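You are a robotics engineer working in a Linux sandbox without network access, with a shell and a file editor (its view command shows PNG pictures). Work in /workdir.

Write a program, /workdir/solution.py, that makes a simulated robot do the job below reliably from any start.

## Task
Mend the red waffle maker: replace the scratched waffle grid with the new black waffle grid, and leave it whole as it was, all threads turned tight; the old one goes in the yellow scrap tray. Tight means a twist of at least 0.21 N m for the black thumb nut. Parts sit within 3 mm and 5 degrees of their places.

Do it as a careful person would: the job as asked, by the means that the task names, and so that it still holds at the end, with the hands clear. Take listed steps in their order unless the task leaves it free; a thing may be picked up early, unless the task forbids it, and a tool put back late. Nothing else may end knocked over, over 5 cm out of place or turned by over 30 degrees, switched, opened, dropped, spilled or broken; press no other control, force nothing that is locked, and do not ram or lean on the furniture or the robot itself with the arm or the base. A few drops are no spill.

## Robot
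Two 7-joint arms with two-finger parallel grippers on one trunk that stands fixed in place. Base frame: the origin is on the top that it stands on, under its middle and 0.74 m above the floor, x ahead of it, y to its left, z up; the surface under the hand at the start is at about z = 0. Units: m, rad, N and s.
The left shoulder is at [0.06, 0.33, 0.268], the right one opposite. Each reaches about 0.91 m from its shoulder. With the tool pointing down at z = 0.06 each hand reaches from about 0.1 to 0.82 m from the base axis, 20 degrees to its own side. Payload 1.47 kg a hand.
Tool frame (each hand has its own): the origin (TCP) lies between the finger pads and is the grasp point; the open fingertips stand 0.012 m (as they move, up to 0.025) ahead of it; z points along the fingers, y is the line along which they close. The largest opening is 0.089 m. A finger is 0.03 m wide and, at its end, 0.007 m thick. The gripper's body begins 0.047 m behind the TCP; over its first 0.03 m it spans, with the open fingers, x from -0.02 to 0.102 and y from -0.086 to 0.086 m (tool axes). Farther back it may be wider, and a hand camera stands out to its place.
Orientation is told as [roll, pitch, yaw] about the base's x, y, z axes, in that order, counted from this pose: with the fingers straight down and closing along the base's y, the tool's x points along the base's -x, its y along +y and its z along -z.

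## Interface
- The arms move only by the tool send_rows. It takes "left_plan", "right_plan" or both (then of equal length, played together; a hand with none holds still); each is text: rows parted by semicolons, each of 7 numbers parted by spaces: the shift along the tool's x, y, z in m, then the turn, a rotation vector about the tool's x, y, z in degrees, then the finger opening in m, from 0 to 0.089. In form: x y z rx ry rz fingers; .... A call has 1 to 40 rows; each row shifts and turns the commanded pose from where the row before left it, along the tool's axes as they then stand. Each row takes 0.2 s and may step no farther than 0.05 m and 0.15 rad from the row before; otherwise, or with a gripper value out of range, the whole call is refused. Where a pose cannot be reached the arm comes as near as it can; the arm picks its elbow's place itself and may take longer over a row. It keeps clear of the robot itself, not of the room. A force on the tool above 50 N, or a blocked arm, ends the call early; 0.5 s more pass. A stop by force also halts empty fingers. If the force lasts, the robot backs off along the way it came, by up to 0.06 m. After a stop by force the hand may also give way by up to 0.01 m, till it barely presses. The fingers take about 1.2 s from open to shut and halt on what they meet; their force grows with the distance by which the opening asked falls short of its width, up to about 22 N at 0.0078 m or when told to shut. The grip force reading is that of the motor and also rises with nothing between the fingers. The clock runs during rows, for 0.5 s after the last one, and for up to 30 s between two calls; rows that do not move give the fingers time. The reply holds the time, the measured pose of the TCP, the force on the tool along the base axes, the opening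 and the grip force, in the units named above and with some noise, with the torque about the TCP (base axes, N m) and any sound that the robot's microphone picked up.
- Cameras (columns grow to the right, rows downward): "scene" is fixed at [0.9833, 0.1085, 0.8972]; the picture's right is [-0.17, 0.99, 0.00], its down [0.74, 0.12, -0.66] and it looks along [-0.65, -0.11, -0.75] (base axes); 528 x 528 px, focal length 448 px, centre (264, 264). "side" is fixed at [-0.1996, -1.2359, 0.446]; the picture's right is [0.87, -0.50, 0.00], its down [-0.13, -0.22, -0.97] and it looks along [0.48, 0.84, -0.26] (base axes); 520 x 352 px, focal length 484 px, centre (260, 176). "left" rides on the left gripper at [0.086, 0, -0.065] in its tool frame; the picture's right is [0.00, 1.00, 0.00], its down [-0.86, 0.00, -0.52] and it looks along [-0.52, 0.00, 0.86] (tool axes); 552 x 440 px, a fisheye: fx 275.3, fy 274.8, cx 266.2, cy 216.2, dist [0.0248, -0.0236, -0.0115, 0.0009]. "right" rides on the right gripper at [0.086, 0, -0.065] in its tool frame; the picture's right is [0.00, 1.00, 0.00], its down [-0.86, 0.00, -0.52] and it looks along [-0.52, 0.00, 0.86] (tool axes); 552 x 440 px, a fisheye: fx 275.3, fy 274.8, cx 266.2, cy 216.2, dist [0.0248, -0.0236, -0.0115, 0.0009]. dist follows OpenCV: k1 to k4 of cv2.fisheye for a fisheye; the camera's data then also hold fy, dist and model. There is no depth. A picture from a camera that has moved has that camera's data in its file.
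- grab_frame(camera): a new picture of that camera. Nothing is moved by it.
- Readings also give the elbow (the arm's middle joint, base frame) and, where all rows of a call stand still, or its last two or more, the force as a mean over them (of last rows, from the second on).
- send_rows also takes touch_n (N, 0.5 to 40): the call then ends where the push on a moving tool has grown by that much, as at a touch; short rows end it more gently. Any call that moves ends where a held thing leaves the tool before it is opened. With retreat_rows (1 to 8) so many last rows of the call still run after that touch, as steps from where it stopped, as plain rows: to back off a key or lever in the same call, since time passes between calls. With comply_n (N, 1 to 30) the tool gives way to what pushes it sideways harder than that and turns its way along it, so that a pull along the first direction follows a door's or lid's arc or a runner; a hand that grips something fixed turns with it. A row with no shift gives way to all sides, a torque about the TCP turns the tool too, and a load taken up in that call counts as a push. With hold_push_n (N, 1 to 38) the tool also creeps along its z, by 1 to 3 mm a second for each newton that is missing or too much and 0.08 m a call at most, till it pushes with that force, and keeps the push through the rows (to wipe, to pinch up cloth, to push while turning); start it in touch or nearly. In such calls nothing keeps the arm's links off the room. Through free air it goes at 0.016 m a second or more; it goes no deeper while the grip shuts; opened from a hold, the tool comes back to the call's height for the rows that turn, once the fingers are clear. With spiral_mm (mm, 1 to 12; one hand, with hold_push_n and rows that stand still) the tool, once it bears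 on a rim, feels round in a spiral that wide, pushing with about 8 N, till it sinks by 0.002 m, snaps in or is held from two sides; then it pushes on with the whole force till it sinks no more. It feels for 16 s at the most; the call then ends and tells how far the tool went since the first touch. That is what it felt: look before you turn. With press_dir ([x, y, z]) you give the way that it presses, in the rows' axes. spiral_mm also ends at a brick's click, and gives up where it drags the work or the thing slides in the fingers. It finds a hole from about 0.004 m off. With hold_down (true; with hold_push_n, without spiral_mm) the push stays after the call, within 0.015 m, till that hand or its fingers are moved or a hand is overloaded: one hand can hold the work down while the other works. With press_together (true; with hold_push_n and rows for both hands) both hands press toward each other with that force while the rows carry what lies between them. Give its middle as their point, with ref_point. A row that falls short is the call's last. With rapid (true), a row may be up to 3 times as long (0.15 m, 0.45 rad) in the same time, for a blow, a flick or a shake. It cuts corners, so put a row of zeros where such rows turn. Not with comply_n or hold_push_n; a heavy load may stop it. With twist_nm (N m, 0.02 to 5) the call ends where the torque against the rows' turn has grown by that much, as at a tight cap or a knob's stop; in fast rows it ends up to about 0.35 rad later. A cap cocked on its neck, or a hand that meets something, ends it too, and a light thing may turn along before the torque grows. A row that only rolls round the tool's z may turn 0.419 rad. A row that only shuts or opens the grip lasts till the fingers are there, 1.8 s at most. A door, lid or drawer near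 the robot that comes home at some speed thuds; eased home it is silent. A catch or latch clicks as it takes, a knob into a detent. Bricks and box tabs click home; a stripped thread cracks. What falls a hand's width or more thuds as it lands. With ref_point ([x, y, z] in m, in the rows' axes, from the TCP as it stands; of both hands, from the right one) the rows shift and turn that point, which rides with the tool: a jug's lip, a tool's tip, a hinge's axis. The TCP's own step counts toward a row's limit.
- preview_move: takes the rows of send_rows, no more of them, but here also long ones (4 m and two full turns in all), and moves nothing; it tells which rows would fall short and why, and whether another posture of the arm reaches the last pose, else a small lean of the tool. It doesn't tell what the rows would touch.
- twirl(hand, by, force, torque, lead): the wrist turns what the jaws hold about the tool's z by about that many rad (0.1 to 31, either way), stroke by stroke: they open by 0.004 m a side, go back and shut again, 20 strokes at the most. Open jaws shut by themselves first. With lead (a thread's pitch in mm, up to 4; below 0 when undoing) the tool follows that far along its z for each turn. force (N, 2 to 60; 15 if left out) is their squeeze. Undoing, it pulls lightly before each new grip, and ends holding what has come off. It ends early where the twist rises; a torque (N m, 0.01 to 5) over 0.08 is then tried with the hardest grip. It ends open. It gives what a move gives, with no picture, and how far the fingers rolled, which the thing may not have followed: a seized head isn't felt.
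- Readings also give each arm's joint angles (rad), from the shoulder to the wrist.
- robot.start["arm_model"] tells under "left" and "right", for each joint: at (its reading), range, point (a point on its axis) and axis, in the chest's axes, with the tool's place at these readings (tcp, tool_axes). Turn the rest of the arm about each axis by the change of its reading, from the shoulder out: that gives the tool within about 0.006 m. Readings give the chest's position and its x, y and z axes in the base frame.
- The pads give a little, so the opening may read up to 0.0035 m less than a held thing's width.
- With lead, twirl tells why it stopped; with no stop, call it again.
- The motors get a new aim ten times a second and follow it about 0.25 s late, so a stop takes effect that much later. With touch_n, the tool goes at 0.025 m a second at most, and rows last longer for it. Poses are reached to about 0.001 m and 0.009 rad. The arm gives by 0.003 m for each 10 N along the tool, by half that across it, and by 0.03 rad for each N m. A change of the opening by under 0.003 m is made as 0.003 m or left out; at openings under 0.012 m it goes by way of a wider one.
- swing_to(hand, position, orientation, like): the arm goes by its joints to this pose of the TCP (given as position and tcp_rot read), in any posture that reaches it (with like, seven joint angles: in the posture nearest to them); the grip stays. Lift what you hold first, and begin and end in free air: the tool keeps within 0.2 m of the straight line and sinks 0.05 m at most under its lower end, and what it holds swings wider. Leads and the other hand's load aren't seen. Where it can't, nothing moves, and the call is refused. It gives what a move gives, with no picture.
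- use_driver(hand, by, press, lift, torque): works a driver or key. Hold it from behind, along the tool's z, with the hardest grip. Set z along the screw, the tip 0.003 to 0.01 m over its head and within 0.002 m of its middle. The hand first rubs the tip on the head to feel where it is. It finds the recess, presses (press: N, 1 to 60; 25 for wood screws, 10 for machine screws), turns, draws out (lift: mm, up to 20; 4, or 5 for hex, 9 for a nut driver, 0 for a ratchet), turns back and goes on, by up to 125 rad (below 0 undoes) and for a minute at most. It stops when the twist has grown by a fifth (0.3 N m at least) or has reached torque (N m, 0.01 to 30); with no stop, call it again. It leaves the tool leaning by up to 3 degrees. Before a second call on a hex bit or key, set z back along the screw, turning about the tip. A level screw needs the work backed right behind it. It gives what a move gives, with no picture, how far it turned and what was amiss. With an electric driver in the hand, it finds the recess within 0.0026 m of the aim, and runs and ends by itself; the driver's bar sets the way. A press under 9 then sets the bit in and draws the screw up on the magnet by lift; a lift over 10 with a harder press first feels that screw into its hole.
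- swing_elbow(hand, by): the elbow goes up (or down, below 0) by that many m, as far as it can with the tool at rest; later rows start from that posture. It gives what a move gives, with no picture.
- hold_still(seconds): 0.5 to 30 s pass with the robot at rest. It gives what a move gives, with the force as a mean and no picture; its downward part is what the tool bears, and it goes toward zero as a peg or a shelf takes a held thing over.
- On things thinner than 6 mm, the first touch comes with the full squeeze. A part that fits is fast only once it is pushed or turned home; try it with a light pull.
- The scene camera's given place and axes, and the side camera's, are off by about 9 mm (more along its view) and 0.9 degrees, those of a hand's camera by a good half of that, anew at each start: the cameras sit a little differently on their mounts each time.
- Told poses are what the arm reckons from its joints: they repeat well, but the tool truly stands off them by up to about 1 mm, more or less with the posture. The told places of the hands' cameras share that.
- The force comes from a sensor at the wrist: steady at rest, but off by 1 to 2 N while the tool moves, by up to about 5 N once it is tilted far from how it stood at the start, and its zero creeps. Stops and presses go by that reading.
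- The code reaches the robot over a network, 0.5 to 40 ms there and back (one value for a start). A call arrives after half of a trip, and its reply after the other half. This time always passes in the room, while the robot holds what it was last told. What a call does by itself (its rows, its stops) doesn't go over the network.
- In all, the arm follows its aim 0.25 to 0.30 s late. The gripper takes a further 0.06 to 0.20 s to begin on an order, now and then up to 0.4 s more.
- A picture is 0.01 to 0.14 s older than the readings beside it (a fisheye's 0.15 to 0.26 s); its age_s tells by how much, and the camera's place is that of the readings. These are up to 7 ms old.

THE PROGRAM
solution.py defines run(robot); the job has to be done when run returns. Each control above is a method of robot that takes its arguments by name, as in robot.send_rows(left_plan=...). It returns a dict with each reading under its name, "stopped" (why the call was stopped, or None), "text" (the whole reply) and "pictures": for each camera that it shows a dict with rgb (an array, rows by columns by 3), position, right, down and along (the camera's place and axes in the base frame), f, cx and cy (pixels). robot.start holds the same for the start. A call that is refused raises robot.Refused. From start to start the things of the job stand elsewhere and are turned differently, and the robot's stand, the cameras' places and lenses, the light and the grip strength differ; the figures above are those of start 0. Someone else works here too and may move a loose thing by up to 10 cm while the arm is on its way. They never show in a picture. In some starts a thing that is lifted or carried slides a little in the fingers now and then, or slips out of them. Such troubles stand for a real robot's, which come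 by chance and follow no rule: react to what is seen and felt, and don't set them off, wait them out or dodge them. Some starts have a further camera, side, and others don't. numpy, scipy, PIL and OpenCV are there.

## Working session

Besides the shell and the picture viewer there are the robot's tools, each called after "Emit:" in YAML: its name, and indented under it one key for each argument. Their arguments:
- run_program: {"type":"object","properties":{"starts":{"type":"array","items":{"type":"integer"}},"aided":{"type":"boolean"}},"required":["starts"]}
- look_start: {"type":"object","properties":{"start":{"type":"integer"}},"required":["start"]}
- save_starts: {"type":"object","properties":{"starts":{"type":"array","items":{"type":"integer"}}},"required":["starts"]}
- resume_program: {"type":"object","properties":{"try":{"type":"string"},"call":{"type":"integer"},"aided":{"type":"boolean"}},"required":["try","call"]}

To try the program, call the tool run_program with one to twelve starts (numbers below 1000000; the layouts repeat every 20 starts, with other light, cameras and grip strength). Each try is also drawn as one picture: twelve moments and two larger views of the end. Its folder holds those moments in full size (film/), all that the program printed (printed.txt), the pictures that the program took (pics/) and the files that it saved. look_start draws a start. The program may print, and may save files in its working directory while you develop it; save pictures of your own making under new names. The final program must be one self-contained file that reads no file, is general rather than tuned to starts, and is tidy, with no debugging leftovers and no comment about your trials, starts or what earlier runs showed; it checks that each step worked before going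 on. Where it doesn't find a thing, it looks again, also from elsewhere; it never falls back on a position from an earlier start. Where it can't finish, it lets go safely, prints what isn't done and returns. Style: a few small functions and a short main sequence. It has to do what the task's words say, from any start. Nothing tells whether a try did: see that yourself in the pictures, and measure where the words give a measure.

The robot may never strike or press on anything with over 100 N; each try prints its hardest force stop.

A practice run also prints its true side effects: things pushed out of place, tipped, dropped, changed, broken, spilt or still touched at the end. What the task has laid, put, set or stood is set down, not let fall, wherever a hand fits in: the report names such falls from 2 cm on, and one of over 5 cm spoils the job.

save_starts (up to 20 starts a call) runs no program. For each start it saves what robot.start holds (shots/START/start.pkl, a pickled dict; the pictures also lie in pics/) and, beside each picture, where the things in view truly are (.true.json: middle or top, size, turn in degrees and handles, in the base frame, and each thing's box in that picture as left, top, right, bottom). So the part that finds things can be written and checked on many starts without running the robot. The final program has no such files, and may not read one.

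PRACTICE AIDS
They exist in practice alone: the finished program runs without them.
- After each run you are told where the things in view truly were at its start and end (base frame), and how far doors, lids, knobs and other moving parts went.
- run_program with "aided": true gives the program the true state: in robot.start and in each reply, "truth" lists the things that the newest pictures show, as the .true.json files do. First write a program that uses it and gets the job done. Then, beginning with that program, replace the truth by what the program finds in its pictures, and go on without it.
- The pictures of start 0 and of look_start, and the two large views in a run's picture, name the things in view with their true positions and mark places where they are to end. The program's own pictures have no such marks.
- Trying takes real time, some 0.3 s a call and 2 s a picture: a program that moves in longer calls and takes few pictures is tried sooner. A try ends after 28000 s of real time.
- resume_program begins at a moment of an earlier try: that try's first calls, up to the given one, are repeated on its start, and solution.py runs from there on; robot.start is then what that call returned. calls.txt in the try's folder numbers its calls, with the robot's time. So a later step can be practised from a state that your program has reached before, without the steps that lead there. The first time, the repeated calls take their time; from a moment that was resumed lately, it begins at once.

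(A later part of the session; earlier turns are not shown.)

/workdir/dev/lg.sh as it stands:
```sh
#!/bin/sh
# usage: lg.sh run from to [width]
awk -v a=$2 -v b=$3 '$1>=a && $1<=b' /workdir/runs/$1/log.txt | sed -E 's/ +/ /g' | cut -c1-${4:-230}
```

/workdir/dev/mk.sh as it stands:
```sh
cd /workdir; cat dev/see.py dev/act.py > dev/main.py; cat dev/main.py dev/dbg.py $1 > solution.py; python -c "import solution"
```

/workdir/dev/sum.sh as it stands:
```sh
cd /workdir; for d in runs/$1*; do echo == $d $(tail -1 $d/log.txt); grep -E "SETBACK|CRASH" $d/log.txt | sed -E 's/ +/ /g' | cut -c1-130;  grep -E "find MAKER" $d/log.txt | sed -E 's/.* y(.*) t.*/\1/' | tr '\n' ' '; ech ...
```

Emit:
run_program:
  starts: [21,34,48,10,18,27,39,46]
  aided: true

```text
start 21: the program ran to its end; ended at 1246 s after 597 calls; force stops 0; side effects: none; picture: runs/029_start21/film.png
truly, at the start (base frame, m): black waffle grid middle [0.265, 0.328, 0.009], turned -42.0 degrees; batter drip ring middle [0.365, 0.0, 0.077], turned -90.0 degrees; black thumb nut middle [0.365, 0.11, 0.085], turned -90.0 degrees; black thumb nut middle [0.365, -0.11, 0.085], turned -90.0 degrees; scratched waffle grid middle [0.365, 0.0, 0.071], turned -90.0 degrees; scrap top [0.265, -0.309, 0.004], turned -93.0 degrees; red waffle maker lid middle [0.52, 0.0, 0.206], turned to 112.0 degrees (shut 0.0, open 112.0); red waffle maker middle [0.37, 0.0, 0.055], turned -90.0 degrees; yellow scrap tray middle [0.265, -0.309, 0.015], turned -93.0 degrees; waffle maker leaflet middle [0.571, -0.378, 0.133], turned -91.0 degrees
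truly, at the end (base frame, m): black waffle grid middle [0.265, 0.328, 0.009], turned -42.0 degrees; batter drip ring middle [0.365, -0.001, 0.077], turned -90.0 degrees; black thumb nut middle [0.281, 0.11, 0.071], turned 150.0 degrees; black thumb nut middle [0.28, -0.111, 0.071], turned -67.0 degrees; scratched waffle grid middle [0.365, 0.0, 0.071], turned -90.0 degrees; scrap top [0.265, -0.309, 0.004], turned -93.0 degrees; strawberry pan middle [0.295, 0.631, 0.03], turned -90.0 degrees; chocolate chip pan middle [0.295, 0.723, 0.03], turned -90.0 degrees; topping lid middle [0.44, 0.631, 0.013], turned -90.0 degrees; topping lid middle [0.44, 0.723, 0.013], turned -90.0 degrees; blueberry pan middle [0.295, 0.815, 0.03], turned -90.0 degrees; waffle maker leaflet middle [0.571, -0.378, 0.133], turned -91.0 degrees; topping lid middle [0.44, 0.815, 0.013], turned -90.0 degrees; yellow scrap tray middle [0.265, -0.309, 0.015], turned -93.0 degrees
truly, parts that move: red waffle maker lid turns from 0 (shut) to 112 (open) degrees: 112 at the start, 112 to 112 on the way, 112 at the end

start 34: the program ran to its end; ended at 1241 s after 561 calls; force stops 0; side effects: none; picture: runs/029_start34/film.png
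truly, at the start (base frame, m): black waffle grid middle [0.399, 0.366, 0.009], turned -2.0 degrees; batter drip ring middle [0.365, 0.05, 0.077], turned -90.0 degrees; black thumb nut middle [0.365, 0.16, 0.085], turned -90.0 degrees; black thumb nut middle [0.365, -0.06, 0.085], turned -90.0 degrees; scratched waffle grid middle [0.365, 0.05, 0.071], turned -90.0 degrees; scrap top [0.334, -0.279, 0.004], turned -100.0 degrees; red waffle maker lid middle [0.52, 0.05, 0.206], turned to 112.0 degrees (shut 0.0, open 112.0); red waffle maker middle [0.37, 0.05, 0.055], turned -90.0 degrees; yellow scrap tray middle [0.334, -0.279, 0.015], turned -100.0 degrees; waffle maker leaflet middle [0.614, -0.292, 0.133], turned -93.0 degrees
truly, at the end (base frame, m): black waffle grid middle [0.399, 0.366, 0.009], turned -2.0 degrees; batter drip ring middle [0.365, 0.05, 0.077], turned -90.0 degrees; black thumb nut middle [0.28, 0.16, 0.071], turned 68.0 degrees; black thumb nut middle [0.28, -0.06, 0.071], turned 129.0 degrees; scratched waffle grid middle [0.365, 0.05, 0.071], turned -90.0 degrees; scrap top [0.334, -0.279, 0.004], turned -100.0 degrees; strawberry pan middle [0.295, 0.681, 0.03], turned -90.0 degrees; topping lid middle [0.44, 0.681, 0.013], turned -90.0 degrees; chocolate chip pan middle [0.295, 0.773, 0.03], turned -90.0 degrees; topping lid middle [0.44, 0.773, 0.013], turned -90.0 degrees; blueberry pan middle [0.295, 0.865, 0.03], turned -90.0 degrees; yellow scrap tray middle [0.334, -0.279, 0.015], turned -100.0 degrees; topping lid middle [0.44, 0.865, 0.013], turned -90.0 degrees
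truly, parts that move: red waffle maker lid turns from 0 (shut) to 112 (open) degrees: 112 at the start, 112 to 112 on the way, 112 at the end

start 48: the program ran to its end; ended at 2015 s after 1122 calls; force stops 0; side effects: wm maker was pushed out of place; picture: runs/029_start48/film.png
truly, at the start (base frame, m): black waffle grid middle [0.213, 0.025, 0.009], turned -76.0 degrees; batter drip ring middle [0.365, -0.3, 0.077], turned -90.0 degrees; black thumb nut middle [0.365, -0.19, 0.085], turned -90.0 degrees; black thumb nut middle [0.365, -0.41, 0.085], turned -90.0 degrees; scratched waffle grid middle [0.365, -0.3, 0.071], turned -90.0 degrees; scrap top [0.204, -0.621, 0.004], turned -62.0 degrees; red waffle maker lid middle [0.52, -0.3, 0.206], turned to 112.0 degrees (shut 0.0, open 112.0); red waffle maker middle [0.37, -0.3, 0.055], turned -90.0 degrees; waffle maker leaflet middle [0.596, -0.673, 0.133], turned -92.0 degrees; yellow scrap tray middle [0.204, -0.621, 0.015], turned -62.0 degrees
truly, at the end (base frame, m): black waffle grid middle [0.213, 0.025, 0.009], turned -76.0 degrees; batter drip ring middle [0.314, -0.029, 0.049], turned 89.0 degrees; black thumb nut middle [0.38, -0.056, 0.014], turned 32.0 degrees; black thumb nut middle [0.223, -0.324, 0.014], turned 123.0 degrees; scratched waffle grid middle [0.382, -0.208, 0.071], turned -104.0 degrees; scrap top [0.205, -0.622, 0.004], turned -62.0 degrees; blueberry pan middle [0.295, 0.515, 0.03], turned -90.0 degrees; topping lid middle [0.44, 0.515, 0.013], turned -90.0 degrees; chocolate chip pan middle [0.295, 0.423, 0.03], turned -90.0 degrees; yellow scrap tray middle [0.205, -0.622, 0.015], turned -62.0 degrees; waffle maker leaflet middle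 [0.596, -0.673, 0.133], turned -92.0 degrees; topping lid middle [0.44, 0.423, 0.013], turned -90.0 degrees; topping cooler leaflet middle [0.634, 0.64, 0.133], turned -90.0 degrees; strawberry pan middle [0.295, 0.331, 0.03], turned -90.0 degrees; topping lid middle [0.44, 0.331, 0.013], turned -90.0 degrees; red waffle maker lid middle [0.532, -0.245, 0.206], turned to 112.0 degrees (shut 0.0, open 112.0)
truly, parts that move: red waffle maker lid turns from 0 (shut) to 112 (open) degrees: 112 at the start, 112 to 112 on the way, 112 at the end
CRASH ^^^^^^^^^^^^^^^^^^^^^^^^^^^^^^
  File "solution.py", line 976, in g
    try: r = f(self, *a, **k)
             ~^^^^^^^^^^^^^^^
  File "solution.py", line 878, in move
    raise Setback(f"something is in the way under the {part.name}")
<run_path>.Setback: something is in the way under the drip ring

start 10: the program ran to its end; ended at 1192 s after 559 calls; force stops 0; side effects: none; picture: runs/029_start10/film.png
truly, at the start (base frame, m): black waffle grid middle [0.311, 0.359, 0.009], turned -91.0 degrees; batter drip ring middle [0.365, 0.0, 0.077], turned -90.0 degrees; black thumb nut middle [0.365, 0.11, 0.085], turned -90.0 degrees; black thumb nut middle [0.365, -0.11, 0.085], turned -90.0 degrees; scratched waffle grid middle [0.365, 0.0, 0.071], turned -90.0 degrees; scrap top [0.304, -0.327, 0.004], turned -70.0 degrees; red waffle maker lid middle [0.52, 0.0, 0.206], turned to 112.0 degrees (shut 0.0, open 112.0); red waffle maker middle [0.37, 0.0, 0.055], turned -90.0 degrees; yellow scrap tray middle [0.304, -0.327, 0.015], turned -70.0 degrees; waffle maker leaflet middle [0.618, -0.385, 0.133], turned -90.0 degrees
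truly, at the end (base frame, m): black waffle grid middle [0.311, 0.359, 0.009], turned -91.0 degrees; batter drip ring middle [0.366, 0.0, 0.077], turned -90.0 degrees; black thumb nut middle [0.279, 0.11, 0.071], turned 53.0 degrees; black thumb nut middle [0.28, -0.11, 0.071], turned -74.0 degrees; scratched waffle grid middle [0.365, 0.0, 0.071], turned -90.0 degrees; scrap top [0.304, -0.327, 0.004], turned -70.0 degrees; strawberry pan middle [0.295, 0.631, 0.03], turned -90.0 degrees; chocolate chip pan middle [0.295, 0.723, 0.03], turned -90.0 degrees; topping lid middle [0.44, 0.631, 0.013], turned -90.0 degrees; topping lid middle [0.44, 0.723, 0.013], turned -90.0 degrees; blueberry pan middle [0.295, 0.815, 0.03], turned -90.0 degrees; topping lid middle [0.44, 0.815, 0.013], turned -90.0 degrees; yellow scrap tray middle [0.304, -0.327, 0.015], turned -70.0 degrees; waffle maker leaflet middle [0.618, -0.385, 0.133], turned -90.0 degrees
truly, parts that move: red waffle maker lid turns from 0 (shut) to 112 (open) degrees: 112 at the start, 112 to 112 on the way, 112 at the end

start 18: the program ran to its end; ended at 1217 s after 542 calls; force stops 0; side effects: none; picture: runs/029_start18/film.png
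truly, at the start (base frame, m): black waffle grid middle [0.361, 0.256, 0.009], turned -177.0 degrees; batter drip ring middle [0.315, 0.0, 0.077], turned -90.0 degrees; black thumb nut middle [0.315, 0.11, 0.085], turned -90.0 degrees; black thumb nut middle [0.315, -0.11, 0.085], turned -90.0 degrees; scratched waffle grid middle [0.315, 0.0, 0.071], turned -90.0 degrees; scrap top [0.321, -0.358, 0.004], turned -85.0 degrees; red waffle maker lid middle [0.47, 0.0, 0.206], turned to 112.0 degrees (shut 0.0, open 112.0); red waffle maker middle [0.32, 0.0, 0.055], turned -90.0 degrees; waffle maker leaflet middle [0.578, -0.335, 0.133], turned -91.0 degrees; yellow scrap tray middle [0.321, -0.358, 0.015], turned -85.0 degrees
truly, at the end (base frame, m): black waffle grid middle [0.361, 0.256, 0.009], turned -177.0 degrees; batter drip ring middle [0.315, 0.0, 0.077], turned -90.0 degrees; black thumb nut middle [0.231, 0.111, 0.071], turned 53.0 degrees; black thumb nut middle [0.231, -0.109, 0.071], turned -56.0 degrees; scratched waffle grid middle [0.315, 0.0, 0.071], turned -90.0 degrees; scrap top [0.321, -0.358, 0.004], turned -85.0 degrees; strawberry pan middle [0.245, 0.631, 0.03], turned -90.0 degrees; chocolate chip pan middle [0.245, 0.723, 0.03], turned -90.0 degrees; topping lid middle [0.39, 0.631, 0.013], turned -90.0 degrees; topping lid middle [0.39, 0.723, 0.013], turned -90.0 degrees; blueberry pan middle [0.245, 0.815, 0.03], turned -90.0 degrees; yellow scrap tray middle [0.321, -0.358, 0.015], turned -85.0 degrees; topping lid middle [0.39, 0.815, 0.013], turned -90.0 degrees; waffle maker leaflet middle [0.578, -0.335, 0.133], turned -91.0 degrees
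truly, parts that move: red waffle maker lid turns from 0 (shut) to 112 (open) degrees: 112 at the start, 112 to 112 on the way, 112 at the end

start 27: the program ran to its end; ended at 1509 s after 688 calls; force stops 0; side effects: none; picture: runs/029_start27/film.png
truly, at the start (base frame, m): black waffle grid middle [0.198, 0.108, 0.009], turned 11.0 degrees; batter drip ring middle [0.315, -0.25, 0.077], turned -90.0 degrees; black thumb nut middle [0.315, -0.14, 0.085], turned -90.0 degrees; black thumb nut middle [0.315, -0.36, 0.085], turned -90.0 degrees; scratched waffle grid middle [0.315, -0.25, 0.071], turned -90.0 degrees; scrap top [0.181, -0.557, 0.004], turned -94.0 degrees; red waffle maker lid middle [0.47, -0.25, 0.206], turned to 112.0 degrees (shut 0.0, open 112.0); waffle maker leaflet middle [0.57, -0.589, 0.133], turned -89.0 degrees; red waffle maker middle [0.32, -0.25, 0.055], turned -90.0 degrees; yellow scrap tray middle [0.181, -0.557, 0.015], turned -94.0 degrees
truly, at the end (base frame, m): black waffle grid middle [0.198, 0.108, 0.009], turned 11.0 degrees; batter drip ring middle [0.313, 0.032, 0.019], turned -90.0 degrees; black thumb nut middle [0.23, -0.14, 0.071], turned 164.0 degrees; black thumb nut middle [0.23, -0.36, 0.071], turned 126.0 degrees; scratched waffle grid middle [0.315, -0.25, 0.071], turned -90.0 degrees; scrap top [0.181, -0.557, 0.004], turned -94.0 degrees; blueberry pan middle [0.245, 0.565, 0.03], turned -90.0 degrees; chocolate chip pan middle [0.245, 0.473, 0.03], turned -90.0 degrees; topping lid middle [0.39, 0.565, 0.013], turned -90.0 degrees; yellow scrap tray middle [0.181, -0.557, 0.015], turned -94.0 degrees; topping lid middle [0.39, 0.473, 0.013], turned -90.0 degrees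; strawberry pan middle [0.245, 0.381, 0.03], turned -90.0 degrees; waffle maker leaflet middle [0.57, -0.589, 0.133], turned -89.0 degrees; topping lid middle [0.39, 0.381, 0.013], turned -90.0 degrees; topping cooler leaflet middle [0.584, 0.69, 0.133], turned -90.0 degrees; red waffle maker lid middle [0.47, -0.25, 0.206], turned to 112.0 degrees (shut 0.0, open 112.0)
truly, parts that move: red waffle maker lid turns from 0 (shut) to 112 (open) degrees: 112 at the start, 112 to 112 on the way, 112 at the end
CRASH 0.006 - (arm.pose @ part.in_hand)[2, 3]), 0.004)
    ~~~~~~^^^^^^^^^^^^^^^^^^^^^^^^^^^^^^^^^^^^^^^^^^^^^^^^^^^^^^^^^^^^^^^^^^^^^^^^^^^^
  File "solution.py", line 440, in go
    raise Setback(stopped or f"the {self.side} hand does not get there")
<run_path>.Setback: the left hand does not get there

start 39: the program ran to its end; ended at 1198 s after 541 calls; force stops 0; side effects: none; picture: runs/029_start39/film.png
truly, at the start (base frame, m): black waffle grid middle [0.348, 0.334, 0.009], turned -84.0 degrees; batter drip ring middle [0.365, 0.0, 0.077], turned -90.0 degrees; black thumb nut middle [0.365, 0.11, 0.085], turned -90.0 degrees; black thumb nut middle [0.365, -0.11, 0.085], turned -90.0 degrees; scratched waffle grid middle [0.365, 0.0, 0.071], turned -90.0 degrees; scrap top [0.343, -0.337, 0.004], turned -64.0 degrees; red waffle maker lid middle [0.52, 0.0, 0.206], turned to 112.0 degrees (shut 0.0, open 112.0); red waffle maker middle [0.37, 0.0, 0.055], turned -90.0 degrees; waffle maker leaflet middle [0.618, -0.296, 0.133], turned -89.0 degrees; yellow scrap tray middle [0.343, -0.337, 0.015], turned -64.0 degrees
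truly, at the end (base frame, m): black waffle grid middle [0.348, 0.334, 0.009], turned -84.0 degrees; batter drip ring middle [0.365, -0.001, 0.077], turned -90.0 degrees; black thumb nut middle [0.28, 0.109, 0.071], turned 150.0 degrees; black thumb nut middle [0.28, -0.109, 0.071], turned -67.0 degrees; scratched waffle grid middle [0.365, 0.0, 0.071], turned -90.0 degrees; scrap top [0.343, -0.337, 0.004], turned -64.0 degrees; strawberry pan middle [0.295, 0.631, 0.03], turned -90.0 degrees; chocolate chip pan middle [0.295, 0.723, 0.03], turned -90.0 degrees; topping lid middle [0.44, 0.631, 0.013], turned -90.0 degrees; topping lid middle [0.44, 0.723, 0.013], turned -90.0 degrees; blueberry pan middle [0.295, 0.815, 0.03], turned -90.0 degrees; yellow scrap tray middle [0.343, -0.337, 0.015], turned -64.0 degrees; topping lid middle [0.44, 0.815, 0.013], turned -90.0 degrees
truly, parts that move: red waffle maker lid turns from 0 (shut) to 112 (open) degrees: 112 at the start, 112 to 112 on the way, 112 at the end

start 46: the program ran to its end; ended at 1425 s after 701 calls; force stops 0; side effects: none; picture: runs/029_start46/film.png
truly, at the start (base frame, m): black waffle grid middle [0.243, 0.145, 0.009], turned -48.0 degrees; batter drip ring middle [0.365, -0.2, 0.077], turned -90.0 degrees; black thumb nut middle [0.365, -0.09, 0.085], turned -90.0 degrees; black thumb nut middle [0.365, -0.31, 0.085], turned -90.0 degrees; scratched waffle grid middle [0.365, -0.2, 0.071], turned -90.0 degrees; scrap top [0.337, -0.522, 0.004], turned -100.0 degrees; red waffle maker lid middle [0.52, -0.2, 0.206], turned to 112.0 degrees (shut 0.0, open 112.0); waffle maker leaflet middle [0.619, -0.462, 0.133], turned -91.0 degrees; red waffle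 maker middle [0.37, -0.2, 0.055], turned -90.0 degrees; yellow scrap tray middle [0.337, -0.522, 0.015], turned -100.0 degrees
truly, at the end (base frame, m): black waffle grid middle [0.243, 0.145, 0.009], turned -48.0 degrees; batter drip ring middle [0.365, -0.201, 0.077], turned -90.0 degrees; black thumb nut middle [0.277, -0.087, 0.071], turned -71.0 degrees; black thumb nut middle [0.28, -0.309, 0.071], turned -42.0 degrees; scratched waffle grid middle [0.365, -0.2, 0.071], turned -90.0 degrees; scrap top [0.337, -0.522, 0.004], turned -100.0 degrees; chocolate chip pan middle [0.295, 0.523, 0.03], turned -90.0 degrees; yellow scrap tray middle [0.337, -0.522, 0.015], turned -100.0 degrees; strawberry pan middle [0.295, 0.431, 0.03], turned -90.0 degrees; topping lid middle [0.44, 0.523, 0.013], turned -90.0 degrees; topping lid middle [0.44, 0.431, 0.013], turned -90.0 degrees; waffle maker leaflet middle [0.619, -0.462, 0.133], turned -91.0 degrees; topping cooler leaflet middle [0.634, 0.74, 0.133], turned -90.0 degrees; red waffle maker lid middle [0.52, -0.2, 0.206], turned to 112.0 degrees (shut 0.0, open 112.0)
truly, parts that move: red waffle maker lid turns from 0 (shut) to 112 (open) degrees: 112 at the start, 112 to 112 on the way, 112 at the end
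```

```bash
cd /workdir && sh dev/mk.sh; sh dev/sum.sh 029
```

```text
== runs/029_start10 559 1191.6 END real 1363 s
 201 632.6 SETBACK stopped in row 9 (left hand): the held thing left the tool; the commanded pose is now the measured one
 249 707.5 SETBACK the fingers missed the drip ring
0.1 -0.0 0.0 0.0 0.0 -0.0 0.0 0.0 0.0 0.0 0.0 
0.0017 0.0021 0.0014 | 0.0017 0.0059 | 0.0092 0.0015 0.0019 | 0.0168 0.0016 0.0013 | 0.0048 0.0018 | 0.0061 0.0013 | 0.0015 
== runs/029_start18 542 1217.0 END real 1399 s
0.0 0.1 0.0 0.0 -0.0 0.0 0.0 0.0 
0.0014 0.0006 0.0014 | 0.0015 0.0016 | 0.0026 0.0017 | 0.0160 0.0012 0.0015 | 0.0150 0.0008 0.0005 | 0.0144 0.0128 0.0153 0.0011 0.0011 | 0.0149 0.0013 
== runs/029_start21 597 1246.1 END real 1455 s
 258 722.4 SETBACK stopped in row 7 (left hand): the held thing left the tool; the commanded pose is now the measured one
 303 787.9 SETBACK the drip ring is no longer where it was
 474 1049.8 SETBACK the drip ring sits askew in the fingers
0.0 0.0 0.0 0.0 0.0 0.0 0.0 0.0 0.0 0.1 0.0 0.0 
-0.0001 0.0015 0.0016 | 0.0013 0.0015 | 0.0127 0.0158 0.0010 0.0014 | 0.0157 0.0155 0.0010 0.0013 | 0.0025 0.0013 | 0.0009 0.0068 | 0.0011 
== runs/029_start27 688 1508.7 END real 1642 s
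 237 690.2 SETBACK stopped in row 9 (left hand): the held thing left the tool; the commanded pose is now the measured one
 284 762.8 SETBACK the left hand does not get there
 337 852.4 SETBACK the left hand does not get there
 387 936.5 SETBACK the left hand does not get there
 429 1005.8 SETBACK stopped in row 6 (left hand): the held thing left the tool; the commanded pose is now the measured one
 626 1399.7 SETBACK the drip ring does not go over the studs
 677 1483.6 SETBACK the left hand does not get there
 688 1508.7 CRASH Traceback (most recent call last):
-0.0 -0.0 -0.1 -0.2 -0.1 -0.2 -0.1 -0.1 -0.1 -0.1 -0.1 -0.1 -0.1 -0.1 -0.1 
0.0014 0.0022 0.0015 | 0.0392 | 0.0363 | 0.0362 | 0.0296 0.0296 0.0296 0.0296 0.0299 0.0298 0.0299 0.0298 0.0299 0.0298 0.0298 0.0299 0.0298 0.0298 0.0298 0.0298 0.0298 0.0298 0.0298 0.0298 0.0299 0.0298 0.0298 0.0298 0.0298 0.0297 0.0298 0.0298 | 0.0348 | | 
== runs/029_start34 561 1240.8 END real 1392 s
 502 1138.9 SETBACK the fingers do not get round the drip ring
 514 1157.5 SETBACK the drip ring is no longer where it was
0.1 0.1 0.1 0.1 0.1 0.1 0.1 0.1 0.1 0.1 0.1 
0.0010 0.0015 0.0013 | 0.0062 0.0018 | 0.0157 0.0013 0.0011 | 0.0014 0.0011 | 0.0139 0.0014 0.0014 | 0.0142 0.0017 0.0014 | 0.0158 0.0011 
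== runs/029_start39 541 1197.6 END real 1374 s
 385 945.9 SETBACK the fingers missed the drip ring
0.1 -0.1 0.1 0.1 0.1 0.1 0.1 0.1 0.1 0.1 
0.0009 0.0014 0.0010 | 0.0012 0.0012 | 0.0012 0.0012 | 0.0160 0.0010 0.0011 | 0.0007 0.0010 | 0.0145 0.0108 0.0008 0.0010 | 0.0012 
== runs/029_start46 701 1425.0 END real 1604 s
 228 692.9 SETBACK stopped in row 6 (left hand): the held thing left the tool; the commanded pose is now the measured one
 263 744.1 SETBACK the drip ring sits askew in the fingers
 410 976.1 SETBACK stopped in row 8 (left hand): the held thing left the tool; the commanded pose is now the measured one
 439 1019.6 SETBACK the fingers missed the drip ring
 498 1109.7 SETBACK stopped in row 8 (left hand): the held thing left the tool; the commanded pose is now the measured one
 548 1186.2 SETBACK the drip ring sits askew in the fingers
 549 1188.0 SETBACK stopped in row 5 (left hand): the held thing left the tool; the commanded pose is now the measured one
0.0 -0.0 0.0 -0.0 -0.0 -0.1 -0.0 -0.2 0.0 0.0 -0.1 -0.0 0.0 0.0 -0.1 0.0 -0.0 0.0 -0.1 
0.0012 0.0017 0.0014 | 0.0113 0.0097 0.0005 0.0012 | 0.0012 0.0014 | 0.0150 0.0009 0.0014 | 0.0008 0.0064 | 0.0068 0.0016 | 0.0007 
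== runs/029_start48 1122 2015.3 END real 2332 s
 201 624.4 SETBACK stopped in row 2 (right hand): the held thing left the tool; the commanded pose is now the measured one
 224 658.0 SETBACK the drip ring sits askew in the fingers
 278 747.6 SETBACK stopped in row 4 (right hand): the held thing left the tool; the commanded pose is now the measured one
 338 837.5 SETBACK the drip ring sits askew in the fingers
 366 881.4 SETBACK the drip ring sits askew in the fingers
 500 1059.4 SETBACK stopped in row 3 (right hand): the held thing left the tool; the commanded pose is now the measured one
 530 1104.9 SETBACK the drip ring sits askew in the fingers
 532 1106.8 SETBACK stopped in row 2 (right hand): the held thing left the tool; the commanded pose is now the measured one
 561 1150.8 SETBACK the drip ring sits askew in the fingers
 564 1158.0 SETBACK stopped in row 23 (right hand): the held thing left the tool; the commanded pose is now the measured one
 600 1212.2 SETBACK the left hand does not get there
 603 1214.5 SETBACK the left hand does not get there
 636 1267.7 SETBACK the fingers do not get round the drip ring
 687 1339.4 SETBACK stopped in row 3 (right hand): the held thing left the tool; the commanded pose is now the measured one
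 804 1519.0 SETBACK the drip ring sits askew in the fingers
 805 1519.7 SETBACK stopped in row 1 (right hand): the held thing left the tool; the commanded pose is now the measured one
 897 1665.0 SETBACK stopped in row 9 (right hand): the held thing left the tool; the commanded pose is now the measured one
 933 1718.2 SETBACK something is in the way under the drip ring
 971 1772.0 SETBACK something is in the way under the drip ring
1006 1820.4 SETBACK the drip ring sits askew in the fingers
1008 1823.6 SETBACK stopped in row 7 (right hand): the held thing left the tool; the commanded pose is now the measured one
1044 1882.3 SETBACK something is in the way under the drip ring
1079 1939.5 SETBACK something is in the way under the drip ring
1113 1995.3 SETBACK something is in the way under the drip ring
1122 2015.3 CRASH Traceback (most recent call last):
0.2 0.1 0.2 0.2 0.2 0.2 0.2 1.9 3.3 3.3 3.4 3.4 3.1 3.4 3.4 3.2 3.2 3.4 3.4 3.4 3.4 3.4 3.4 3.4 -2.4 -13.5 -13.4 -13.4 -13.3 -13.4 -13.6 -13.6 
0.0014 0.0013 0.0022 | 0.0132 0.0021 0.0023 | 0.0453 0.0209 0.0228 0.0212 0.0105 0.0161 0.0171 0.0193 0.0170 0.0217 0.0186 0.0190 0.0199 0.0229 0.0213 0.0216 | 0.0164 0.0178 0.0190 0.0193 0.0177 0.0162 0.0197 0.0181 | 0.0156 0.0018 0.0021 | 0.0097 0.0043 0.0014 | 0.0166 0.0017 0.0737 0.0632 0.0628 0.0631 0.0672 
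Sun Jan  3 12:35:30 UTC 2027
```

```bash
cd /workdir && sh dev/lg.sh 029_start27 222 292 400 | grep -vE "lane|close_look|make_ready|reach_for|swing_elbow|PIC|inspect" | sed -E 's/\. send_rows//; s/\(.... ?.?hand\)//' | cut -c1-200
```

```text
 222 669.1 TRUE batter drip ring [0.436, 0.033, 0.009] -90.0 0
 222 669.1 find RING (p041) (<0.4352 0.0343 0.0004 y0.1 t0.2> 0.7745) 0.3s
 222 669.1 move (drip ring waffle maker <0.0000 0.0000 0.0680 y0.0 t0.0> True)
 222 669.1 choose_grip (drip ring <0.3147 -0.2503 0.0680 y-0.0 t0.0>)
 222 669.1 choose_grip -> (left 0 <0.0000 0.0000 0.0000 y0.0 t0.0>)
 223 670.5  left [0.3429, 0.0348, 0.1699] [-2.5 0.4 89.4] F [-0.2, -0.1, -0.4] op 0.0141 q [ 0.64 -0.15 0.17 2.39 0. 0.87 -0.77] 
 224 671.5  left [0.3151, 0.0353, 0.1705] [-0.2 0. 89.4] F [0.0, 0.2, 0.3] op 0.066 q [ 0.66 -0.2 0.19 2.42 0.04 0.91 -0.76] 
 225 674.2  left [0.3157, -0.2506, 0.21] [ 0.2 0.2 20.1] F [0.0, 0.1, 0.2] op 0.0889 q [ 0.89 0.63 0.39 1.25 -0.23 1.31 -1.51] 
 226 675.0  left [0.3158, -0.2502, 0.2095] [ 0.2 0.2 20.2] F [-0.2, 0.0, 0.0] op 0.0889 q [ 0.89 0.63 0.39 1.25 -0.23 1.3 -1.51] 
 227 675.0 TRUE scratched waffle grid [0.315, -0.25, 0.071] -90.0 0
 227 675.0 find MAKER (p042) (<0.3141 -0.2488 0.0000 y-0.1 t0.0> 0.7955) 0.1s
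 227 675.0 pick_up (drip ring <0.3141 -0.2488 0.0680 y-0.1 t0.0>)
 227 675.0 choose_grip (drip ring <0.3141 -0.2488 0.0680 y-0.1 t0.0>)
 227 675.0 choose_grip -> (left 0 <0.0000 0.0000 0.0000 y0.0 t0.0>)
 228 676.7  left [0.3145, -0.2508, 0.2097] [-0.2 -0.1 20.2] F [0.1, 0.3, 0.0] op 0.0136 q [ 0.89 0.62 0.39 1.27 -0.24 1.29 -1.5 ] 
 229 679.4  left [0.315, 0.0339, 0.1696] [-0.2 0.2 90.3] F [-0.4, 0.0, 0.1] op 0.0136 q [ 0.62 -0.2 0.24 2.42 0.06 0.91 -0.75] 
 230 680.4  left [0.3455, 0.0345, 0.1702] [ 0.3 -0.1 90.2] F [-0.1, 0.1, 0.1] op 0.0136 q [ 0.59 -0.12 0.21 2.34 0.04 0.92 -0.79] 
 231 681.5  left [0.3452, 0.0341, 0.09] [ 0.3 -0.1 90.2] F [0.0, 0.0, 0.0] op 0.0136 q [ 0.58 0.04 0.22 2.44 -0.01 0.67 -0.76] 
 232 682.3  left [0.3453, 0.0342, 0.0902] [ 0.3 -0.1 90.2] F [-0.1, 0.1, 0.1] op 0.0136 q [ 0.58 0.04 0.22 2.44 -0.01 0.67 -0.76] 
 233 682.3 TRUE batter drip ring [0.436, 0.033, 0.009] -90.0 0
 233 682.3 find RING (p043) (<0.4351 0.0344 0.0004 y0.1 t0.1> 0.7757) 0.2s
 234 683.4  left [0.3445, 0.0342, 0.0649] [ 0.1 0. 90.2] F [0.0, 0.2, 0.1] op 0.0136 q [ 0.58 0.1 0.22 2.46 -0.04 0.59 -0.74] 
 235 686.4  left [0.3449, 0.0338, 0.0298] [ 0.1 0. 90.2] F [-0.1, 0.3, 0.2] op 0.0136 q [ 0.59 0.2 0.2 2.46 -0.09 0.48 -0.7 ] {'touch_n': 3} 
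 236 688.1  left [0.3449, 0.0338, 0.0298] [ 0.1 0. 90.1] F [-0.2, 0.0, 0.3] op 0.0053 q [ 0.59 0.2 0.21 2.46 -0.09 0.48 -0.7 ] 
 237 690.2  left [0.345, 0.0336, 0.0606] [-0.4 -0.1 90.1] F [0.1, 0.2, -0.2] op 0.0 q [ 0.58 0.11 0.22 2.46 -0.06 0.57 -0.72] >> ['stopped in row 9 : the held thing left the tool; the commanded pose i
 237 690.2 SETBACK stopped in row 9 : the held thing left the tool; the commanded pose is now the measured one
 237 690.2 back_out ()
 237 690.2 let_go ()
 238 691.9  left [0.345, 0.0336, 0.0606] [-0.4 -0.1 90.1] F [0.0, 0.2, -0.2] op 0.0141 q [ 0.58 0.11 0.22 2.46 -0.06 0.57 -0.72] 
 239 693.7  left [0.3444, 0.0338, 0.1205] [-0.4 -0.1 90.1] F [0.0, 0.1, 0.1] op 0.0141 q [ 0.58 -0.04 0.23 2.42 0. 0.75 -0.76] 
 239 693.7 withdraw ()
 240 694.8  left [0.3445, 0.033, 0.1705] [-0.4 -0.1 90.1] F [-0.1, -0.1, 0.0] op 0.0141 q [ 0.58 -0.13 0.23 2.35 0.03 0.91 -0.78] 
 241 696.4  left [0.3137, 0.0335, 0.1699] [-0.2 0. 90.2] F [-0.4, 0.1, 0.2] op 0.0827 q [ 0.6 -0.2 0.26 2.42 0.06 0.91 -0.75] 
 242 700.1  left [0.3136, 0.5801, 0.3005] [ -0.1 -0.1 110.2] F [-0.3, 0.1, 0.2] op 0.0889 q [ 0.12 -0.58 -0.7 2.22 -0.37 1.4 -1.64] 
 244 702.2  left [0.2835, 0.5799, 0.2995] [ 0.3 0.2 110.1] F [0.0, 0.0, 0.1] op 0.0889 q [-0.19 -0.57 -0.5 2.28 -0.27 1.38 -1.8 ] 
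 244 702.2 move (drip ring waffle maker <0.0000 0.0000 0.0680 y0.0 t0.0> True)
 246 704.1  left [0.3143, 0.5804, 0.3] [ -0.2 -0.1 109.7] F [0.0, -0.1, 0.3] op 0.0889 q [-0.37 -0.45 -0.34 2.24 -0.15 1.33 -1.86] 
 247 709.1  left [0.3126, -0.2491, 0.2085] [ 0.1 -0.1 19.9] F [-0.1, -0.1, 0.2] op 0.0889 q [ 0.7 0.7 0.71 1.27 -0.44 1.34 -1.4 ] 
 248 709.8  left [0.3129, -0.249, 0.208] [ 0.1 -0.1 20. ] F [0.1, 0.1, 0.2] op 0.0889 q [ 0.7 0.7 0.71 1.27 -0.44 1.34 -1.4 ] 
 249 709.8 TRUE scratched waffle grid [0.315, -0.25, 0.071] -90.0 0
 249 709.8 find MAKER (p044) (<0.3140 -0.2490 0.0000 y-0.2 t0.0> 0.7969) 0.2s
 249 709.8 search (drip ring)
 251 712.3  left [0.3141, -0.2489, 0.2089] [ 0.1 0. 20. ] F [-0.1, 0.2, -0.2] op 0.0889 q [ 1.02 0.6 0.19 1.28 -0.12 1.28 -1.57] 
 252 714.6  left [0.3144, 0.0344, 0.2398] [-0.1 -0.1 59.8] F [-0.1, -0.3, 0.2] op 0.0889 q [ 0.84 -0.27 0.02 2.29 0. 1.12 -1.24] 
 253 716.2  left [0.4357, 0.0343, 0.2406] [-0.1 -0.1 59.7] F [0.2, 0.0, 0.2] op 0.0889 q [ 0.74 0.02 -0.07 1.98 -0. 1.14 -1.43] 
 254 717.0  left [0.4352, 0.0343, 0.2404] [-0.1 -0.1 59.7] F [0.0, 0.0, 0.1] op 0.0889 q [ 0.74 0.02 -0.07 1.98 -0. 1.14 -1.43] 
 255 717.0 TRUE batter drip ring [0.433, 0.033, 0.009] -90.0 0
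 255 717.0 find RING (p045) (<0.4321 0.0347 -0.0002 y0.5 t0.4> 0.8462) 2.3s
 255 717.0 choose_grip (drip ring <0.3140 -0.2490 0.0680 y-0.2 t0.0>)
 255 717.0 choose_grip -> (left 0 <0.0000 0.0000 0.0000 y0.0 t0.0>)
 256 720.7  left [0.3145, 0.0334, 0.2402] [-0.2 -0.2 59.7] F [-0.3, 0.0, -0.1] op 0.0889 q [ 0.87 -0.27 -0.01 2.29 -0.01 1.12 -1.23] 
 257 723.2  left [0.3147, -0.2493, 0.2095] [ 0.2 0.1 20.2] F [0.0, -0.1, 0.2] op 0.0889 q [ 1.03 0.6 0.18 1.27 -0.11 1.28 -1.57] 
 258 723.9  left [0.3147, -0.2489, 0.2094] [ 0.2 0.1 20.3] F [0.0, -0.1, 0.1] op 0.0889 q [ 1.03 0.6 0.18 1.27 -0.11 1.28 -1.57] 
 259 723.9 TRUE scratched waffle grid [0.315, -0.25, 0.071] -90.0 0
 259 723.9 find MAKER (p046) (<0.3140 -0.2491 0.0000 y-0.1 t0.0> 0.7951) 0.1s
 259 723.9 pick_up (drip ring <0.3140 -0.2491 0.0680 y-0.1 t0.0>)
 259 723.9 choose_grip (drip ring <0.3140 -0.2491 0.0680 y-0.1 t0.0>)
 259 723.9 choose_grip -> (left 0 <0.0000 0.0000 0.0000 y0.0 t0.0>)
 260 725.0  left [0.3147, -0.2499, 0.2092] [ 0. -0.2 20.3] F [0.1, -0.2, 0.1] op 0.0284 q [ 1.03 0.6 0.18 1.27 -0.11 1.28 -1.57] 
 261 727.8  left [0.3144, 0.0328, 0.1689] [-0.3 0. 90.3] F [0.0, 0.0, 0.2] op 0.0141 q [ 0.87 -0.19 -0. 2.42 -0. 0.9 -0.7 ] 
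 262 728.8  left [0.3428, 0.0335, 0.1696] [ 0.2 -0.2 90.3] F [-0.1, 0.0, 0.5] op 0.0141 q [ 0.84 -0.12 -0.03 2.35 -0. 0.92 -0.75] 
 263 730.1  left [0.3427, 0.0333, 0.0889] [ 0.2 -0.3 90.2] F [-0.1, 0.0, 0.3] op 0.0141 q [ 0.83 0.04 -0.02 2.44 0. 0.67 -0.76] 
 264 730.9  left [0.3427, 0.0332, 0.0893] [ 0.2 -0.3 90.2] F [0.0, -0.1, 0.4] op 0.0141 q [ 0.83 0.04 -0.02 2.44 0. 0.67 -0.76] 
 265 730.9 TRUE batter drip ring [0.433, 0.033, 0.009] -90.0 0
 265 730.9 find RING (p047) (<0.4329 0.0344 0.0004 y0.3 t0.1> 0.7775) 0.2s
 266 732.0  left [0.3422, 0.0339, 0.0643] [ 0.1 -0.1 90.8] F [0.0, -0.1, 0.3] op 0.0141 q [ 0.83 0.1 -0.02 2.46 0. 0.58 -0.75] 
 267 735.0  left [0.3422, 0.0336, 0.03] [ 0.1 -0.1 90.7] F [-0.2, -0.1, 0.1] op 0.0141 q [ 0.82 0.19 -0.01 2.47 0. 0.48 -0.75] {'touch_n': 3} 
 268 736.8  left [0.3422, 0.0336, 0.03] [ 0. -0.1 90.2] F [0.4, -0.2, 0.3] op 0.0053 q [ 0.82 0.19 -0.01 2.47 0. 0.48 -0.76] 
 269 739.1  left [0.3423, 0.0335, 0.0602] [ 0.1 0.2 90.3] F [-0.1, 0.1, -1.8] op 0.0053 q [ 0.82 0.11 -0.01 2.46 0.01 0.57 -0.76] 
 269 739.1 check_load ()
 270 739.9  left [0.3422, 0.0336, 0.06] [ 0.2 0.1 90.3] F [-0.1, 0.0, -1.9] op 0.0053 q [ 0.82 0.11 -0.01 2.47 0.01 0.57 -0.76] 
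 271 739.9 TRUE batter drip ring [0.432, 0.033, 0.036] -89.0 2
 271 739.9 find RING (p048) (<0.4311 0.0339 0.0281 y-0.1 t2.8> 0.7884) 0.2s
 271 739.9 pick_up -> <0.3140 -0.2491 0.0680 y-0.1 t0.0>
 271 739.9 carry (<0.3140 -0.2491 0.0680 y-0.1 t0.0>)
 272 741.7  left [0.3426, 0.0341, 0.1384] [ 0.1 0.2 90.2] F [-0.1, 0.1, -1.6] op 0.0053 q [ 0.81 -0.07 0. 2.4 0. 0.81 -0.76] 
 273 743.5  left [0.2242, 0.0337, 0.1377] [-2.3 -0.4 89.8] F [0.0, -0.1, -1.8] op 0.0053 q [ 0.98 -0.32 0.1 2.65 -0.01 0.8 -0.49] 
 274 746.4  left [0.2245, -0.245, 0.1385] [-2.8 -0.4 89.9] F [-0.1, 0.0, -1.5] op 0.0053 q [ 1.15 0.52 0.19 1.61 -0.17 1.02 -0.17] >> ['left hand out of reach, approached as far as the arm can: row 12
 275 747.2  left [0.2238, -0.2457, 0.1385] [-2.8 -0.4 89.9] F [-0.3, -0.1, -1.6] op 0.0053 q [ 1.15 0.52 0.19 1.61 -0.17 1.02 -0.16] >> ['left hand out of reach, approached as far as the arm can: row 
 276 749.2  left [0.2239, -0.2487, 0.1376] [-2.4 -0.3 90. ] F [0.0, 0.1, -1.6] op 0.0055 q [ 0.49 0.92 1.2 1.54 -0.92 1.31 0.24] 
 276 749.2 check_load (waffle maker)
 277 750.0  left [0.2238, -0.2487, 0.1376] [-2.4 -0.3 90. ] F [-0.1, 0.1, -1.6] op 0.0055 q [ 0.49 0.92 1.2 1.54 -0.92 1.31 0.24] 
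 278 750.0 TRUE batter drip ring [0.315, -0.249, 0.117] -90.0 0
 278 750.0 TRUE scratched waffle grid [0.315, -0.25, 0.071] -90.0 0
 278 750.0 find RING (p049) (<0.3147 -0.2477 0.1082 y-0.0 t0.2> 0.7728) 0.2s
 278 750.0 slip_over_studs (<0.3140 -0.2491 0.0680 y-0.1 t0.0>)
 278 750.0 lower (<0.3140 -0.2491 0.0680 y-0.1 t0.0>)
 279 751.2  left [0.2237, -0.2499, 0.1375] [-2.4 -0.8 90. ] F [-0.3, -0.1, -1.6] op 0.0055 q [ 0.5 0.92 1.19 1.52 -0.92 1.32 0.24] 
 280 759.8  left [0.2235, -0.25, 0.1367] [-2.4 -0.8 90. ] F [-0.1, 0.0, -1.5] op 0.0055 q [ 0.5 0.93 1.19 1.52 -0.92 1.32 0.24] {'touch_n': 1.8} 
 281 760.5  left [0.2235, -0.25, 0.1367] [-2.4 -0.8 90. ] F [-0.2, -0.1, -1.5] op 0.0055 q [ 0.5 0.93 1.19 1.52 -0.92 1.32 0.24] {'touch_n': 1.8} >> ['left hand out of reach, approached as far as the 
 281 760.5 lower -> 0.0392
 282 761.3  left [0.2235, -0.25, 0.1367] [-2.4 -0.8 90. ] F [-0.1, 0.1, -1.5] op 0.0055 q [ 0.5 0.93 1.19 1.52 -0.92 1.32 0.24] >> ['left hand out of reach, approached as far as the arm can: row 1 (ro
 283 762.0  left [0.2235, -0.25, 0.1367] [-2.4 -0.8 90. ] F [-0.1, -0.1, -1.4] op 0.0055 q [ 0.5 0.93 1.19 1.52 -0.92 1.32 0.24] >> ['left hand out of reach, approached as far as the arm can: row 1 (r
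 284 762.8  left [0.2235, -0.25, 0.1367] [-2.4 -0.8 90. ] F [-0.1, -0.1, -1.5] op 0.0055 q [ 0.5 0.93 1.19 1.52 -0.92 1.32 0.24] >> ['left hand out of reach, approached as far as the arm can: row 1 (r
 284 762.8 SETBACK the left hand does not get there
 284 762.8 back_out ()
 284 762.8 carry (<0.4329 0.0344 0.0004 y0.3 t0.1>)
 285 763.8  left [0.2229, -0.2504, 0.1399] [-2.4 -0.8 90. ] F [-0.2, -0.1, -1.5] op 0.0055 q [ 0.51 0.92 1.19 1.52 -0.91 1.33 0.24] 
 287 766.1  left [0.2228, -0.2501, 0.1395] [-2.3 -0.8 90. ] F [-0.2, -0.2, -1.5] op 0.0055 q [ 0.9 0.59 0.53 1.57 -0.37 1.08 -0.04] 
 289 770.3  left [0.2218, 0.0318, 0.1387] [-2.3 -0.8 90.1] F [-0.2, -0.3, -1.7] op 0.0055 q [ 0.91 -0.32 0.19 2.64 0.02 0.81 -0.5 ] 
 290 772.0  left [0.3427, 0.0331, 0.1404] [-1.9 -0.6 90.9] F [-0.3, -0.3, -1.5] op 0.0055 q [ 0.77 -0.08 0.05 2.41 -0.04 0.8 -0.71] 
 291 780.6  left [0.3426, 0.034, 0.0303] [-2. -0.5 90.9] F [-0.1, 0.1, -0.9] op 0.0053 q [ 0.76 0.19 0.05 2.49 -0.1 0.45 -0.66] {'touch_n': 3} >> ["stopped in row 40 : the force on the tool changed by
 291 780.6 let_go ()
 292 782.3  left [0.3426, 0.0338, 0.0303] [-2. -0.6 90.9] F [-0.3, 0.0, 0.4] op 0.0141 q [ 0.76 0.19 0.06 2.48 -0.1 0.46 -0.66] 
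```

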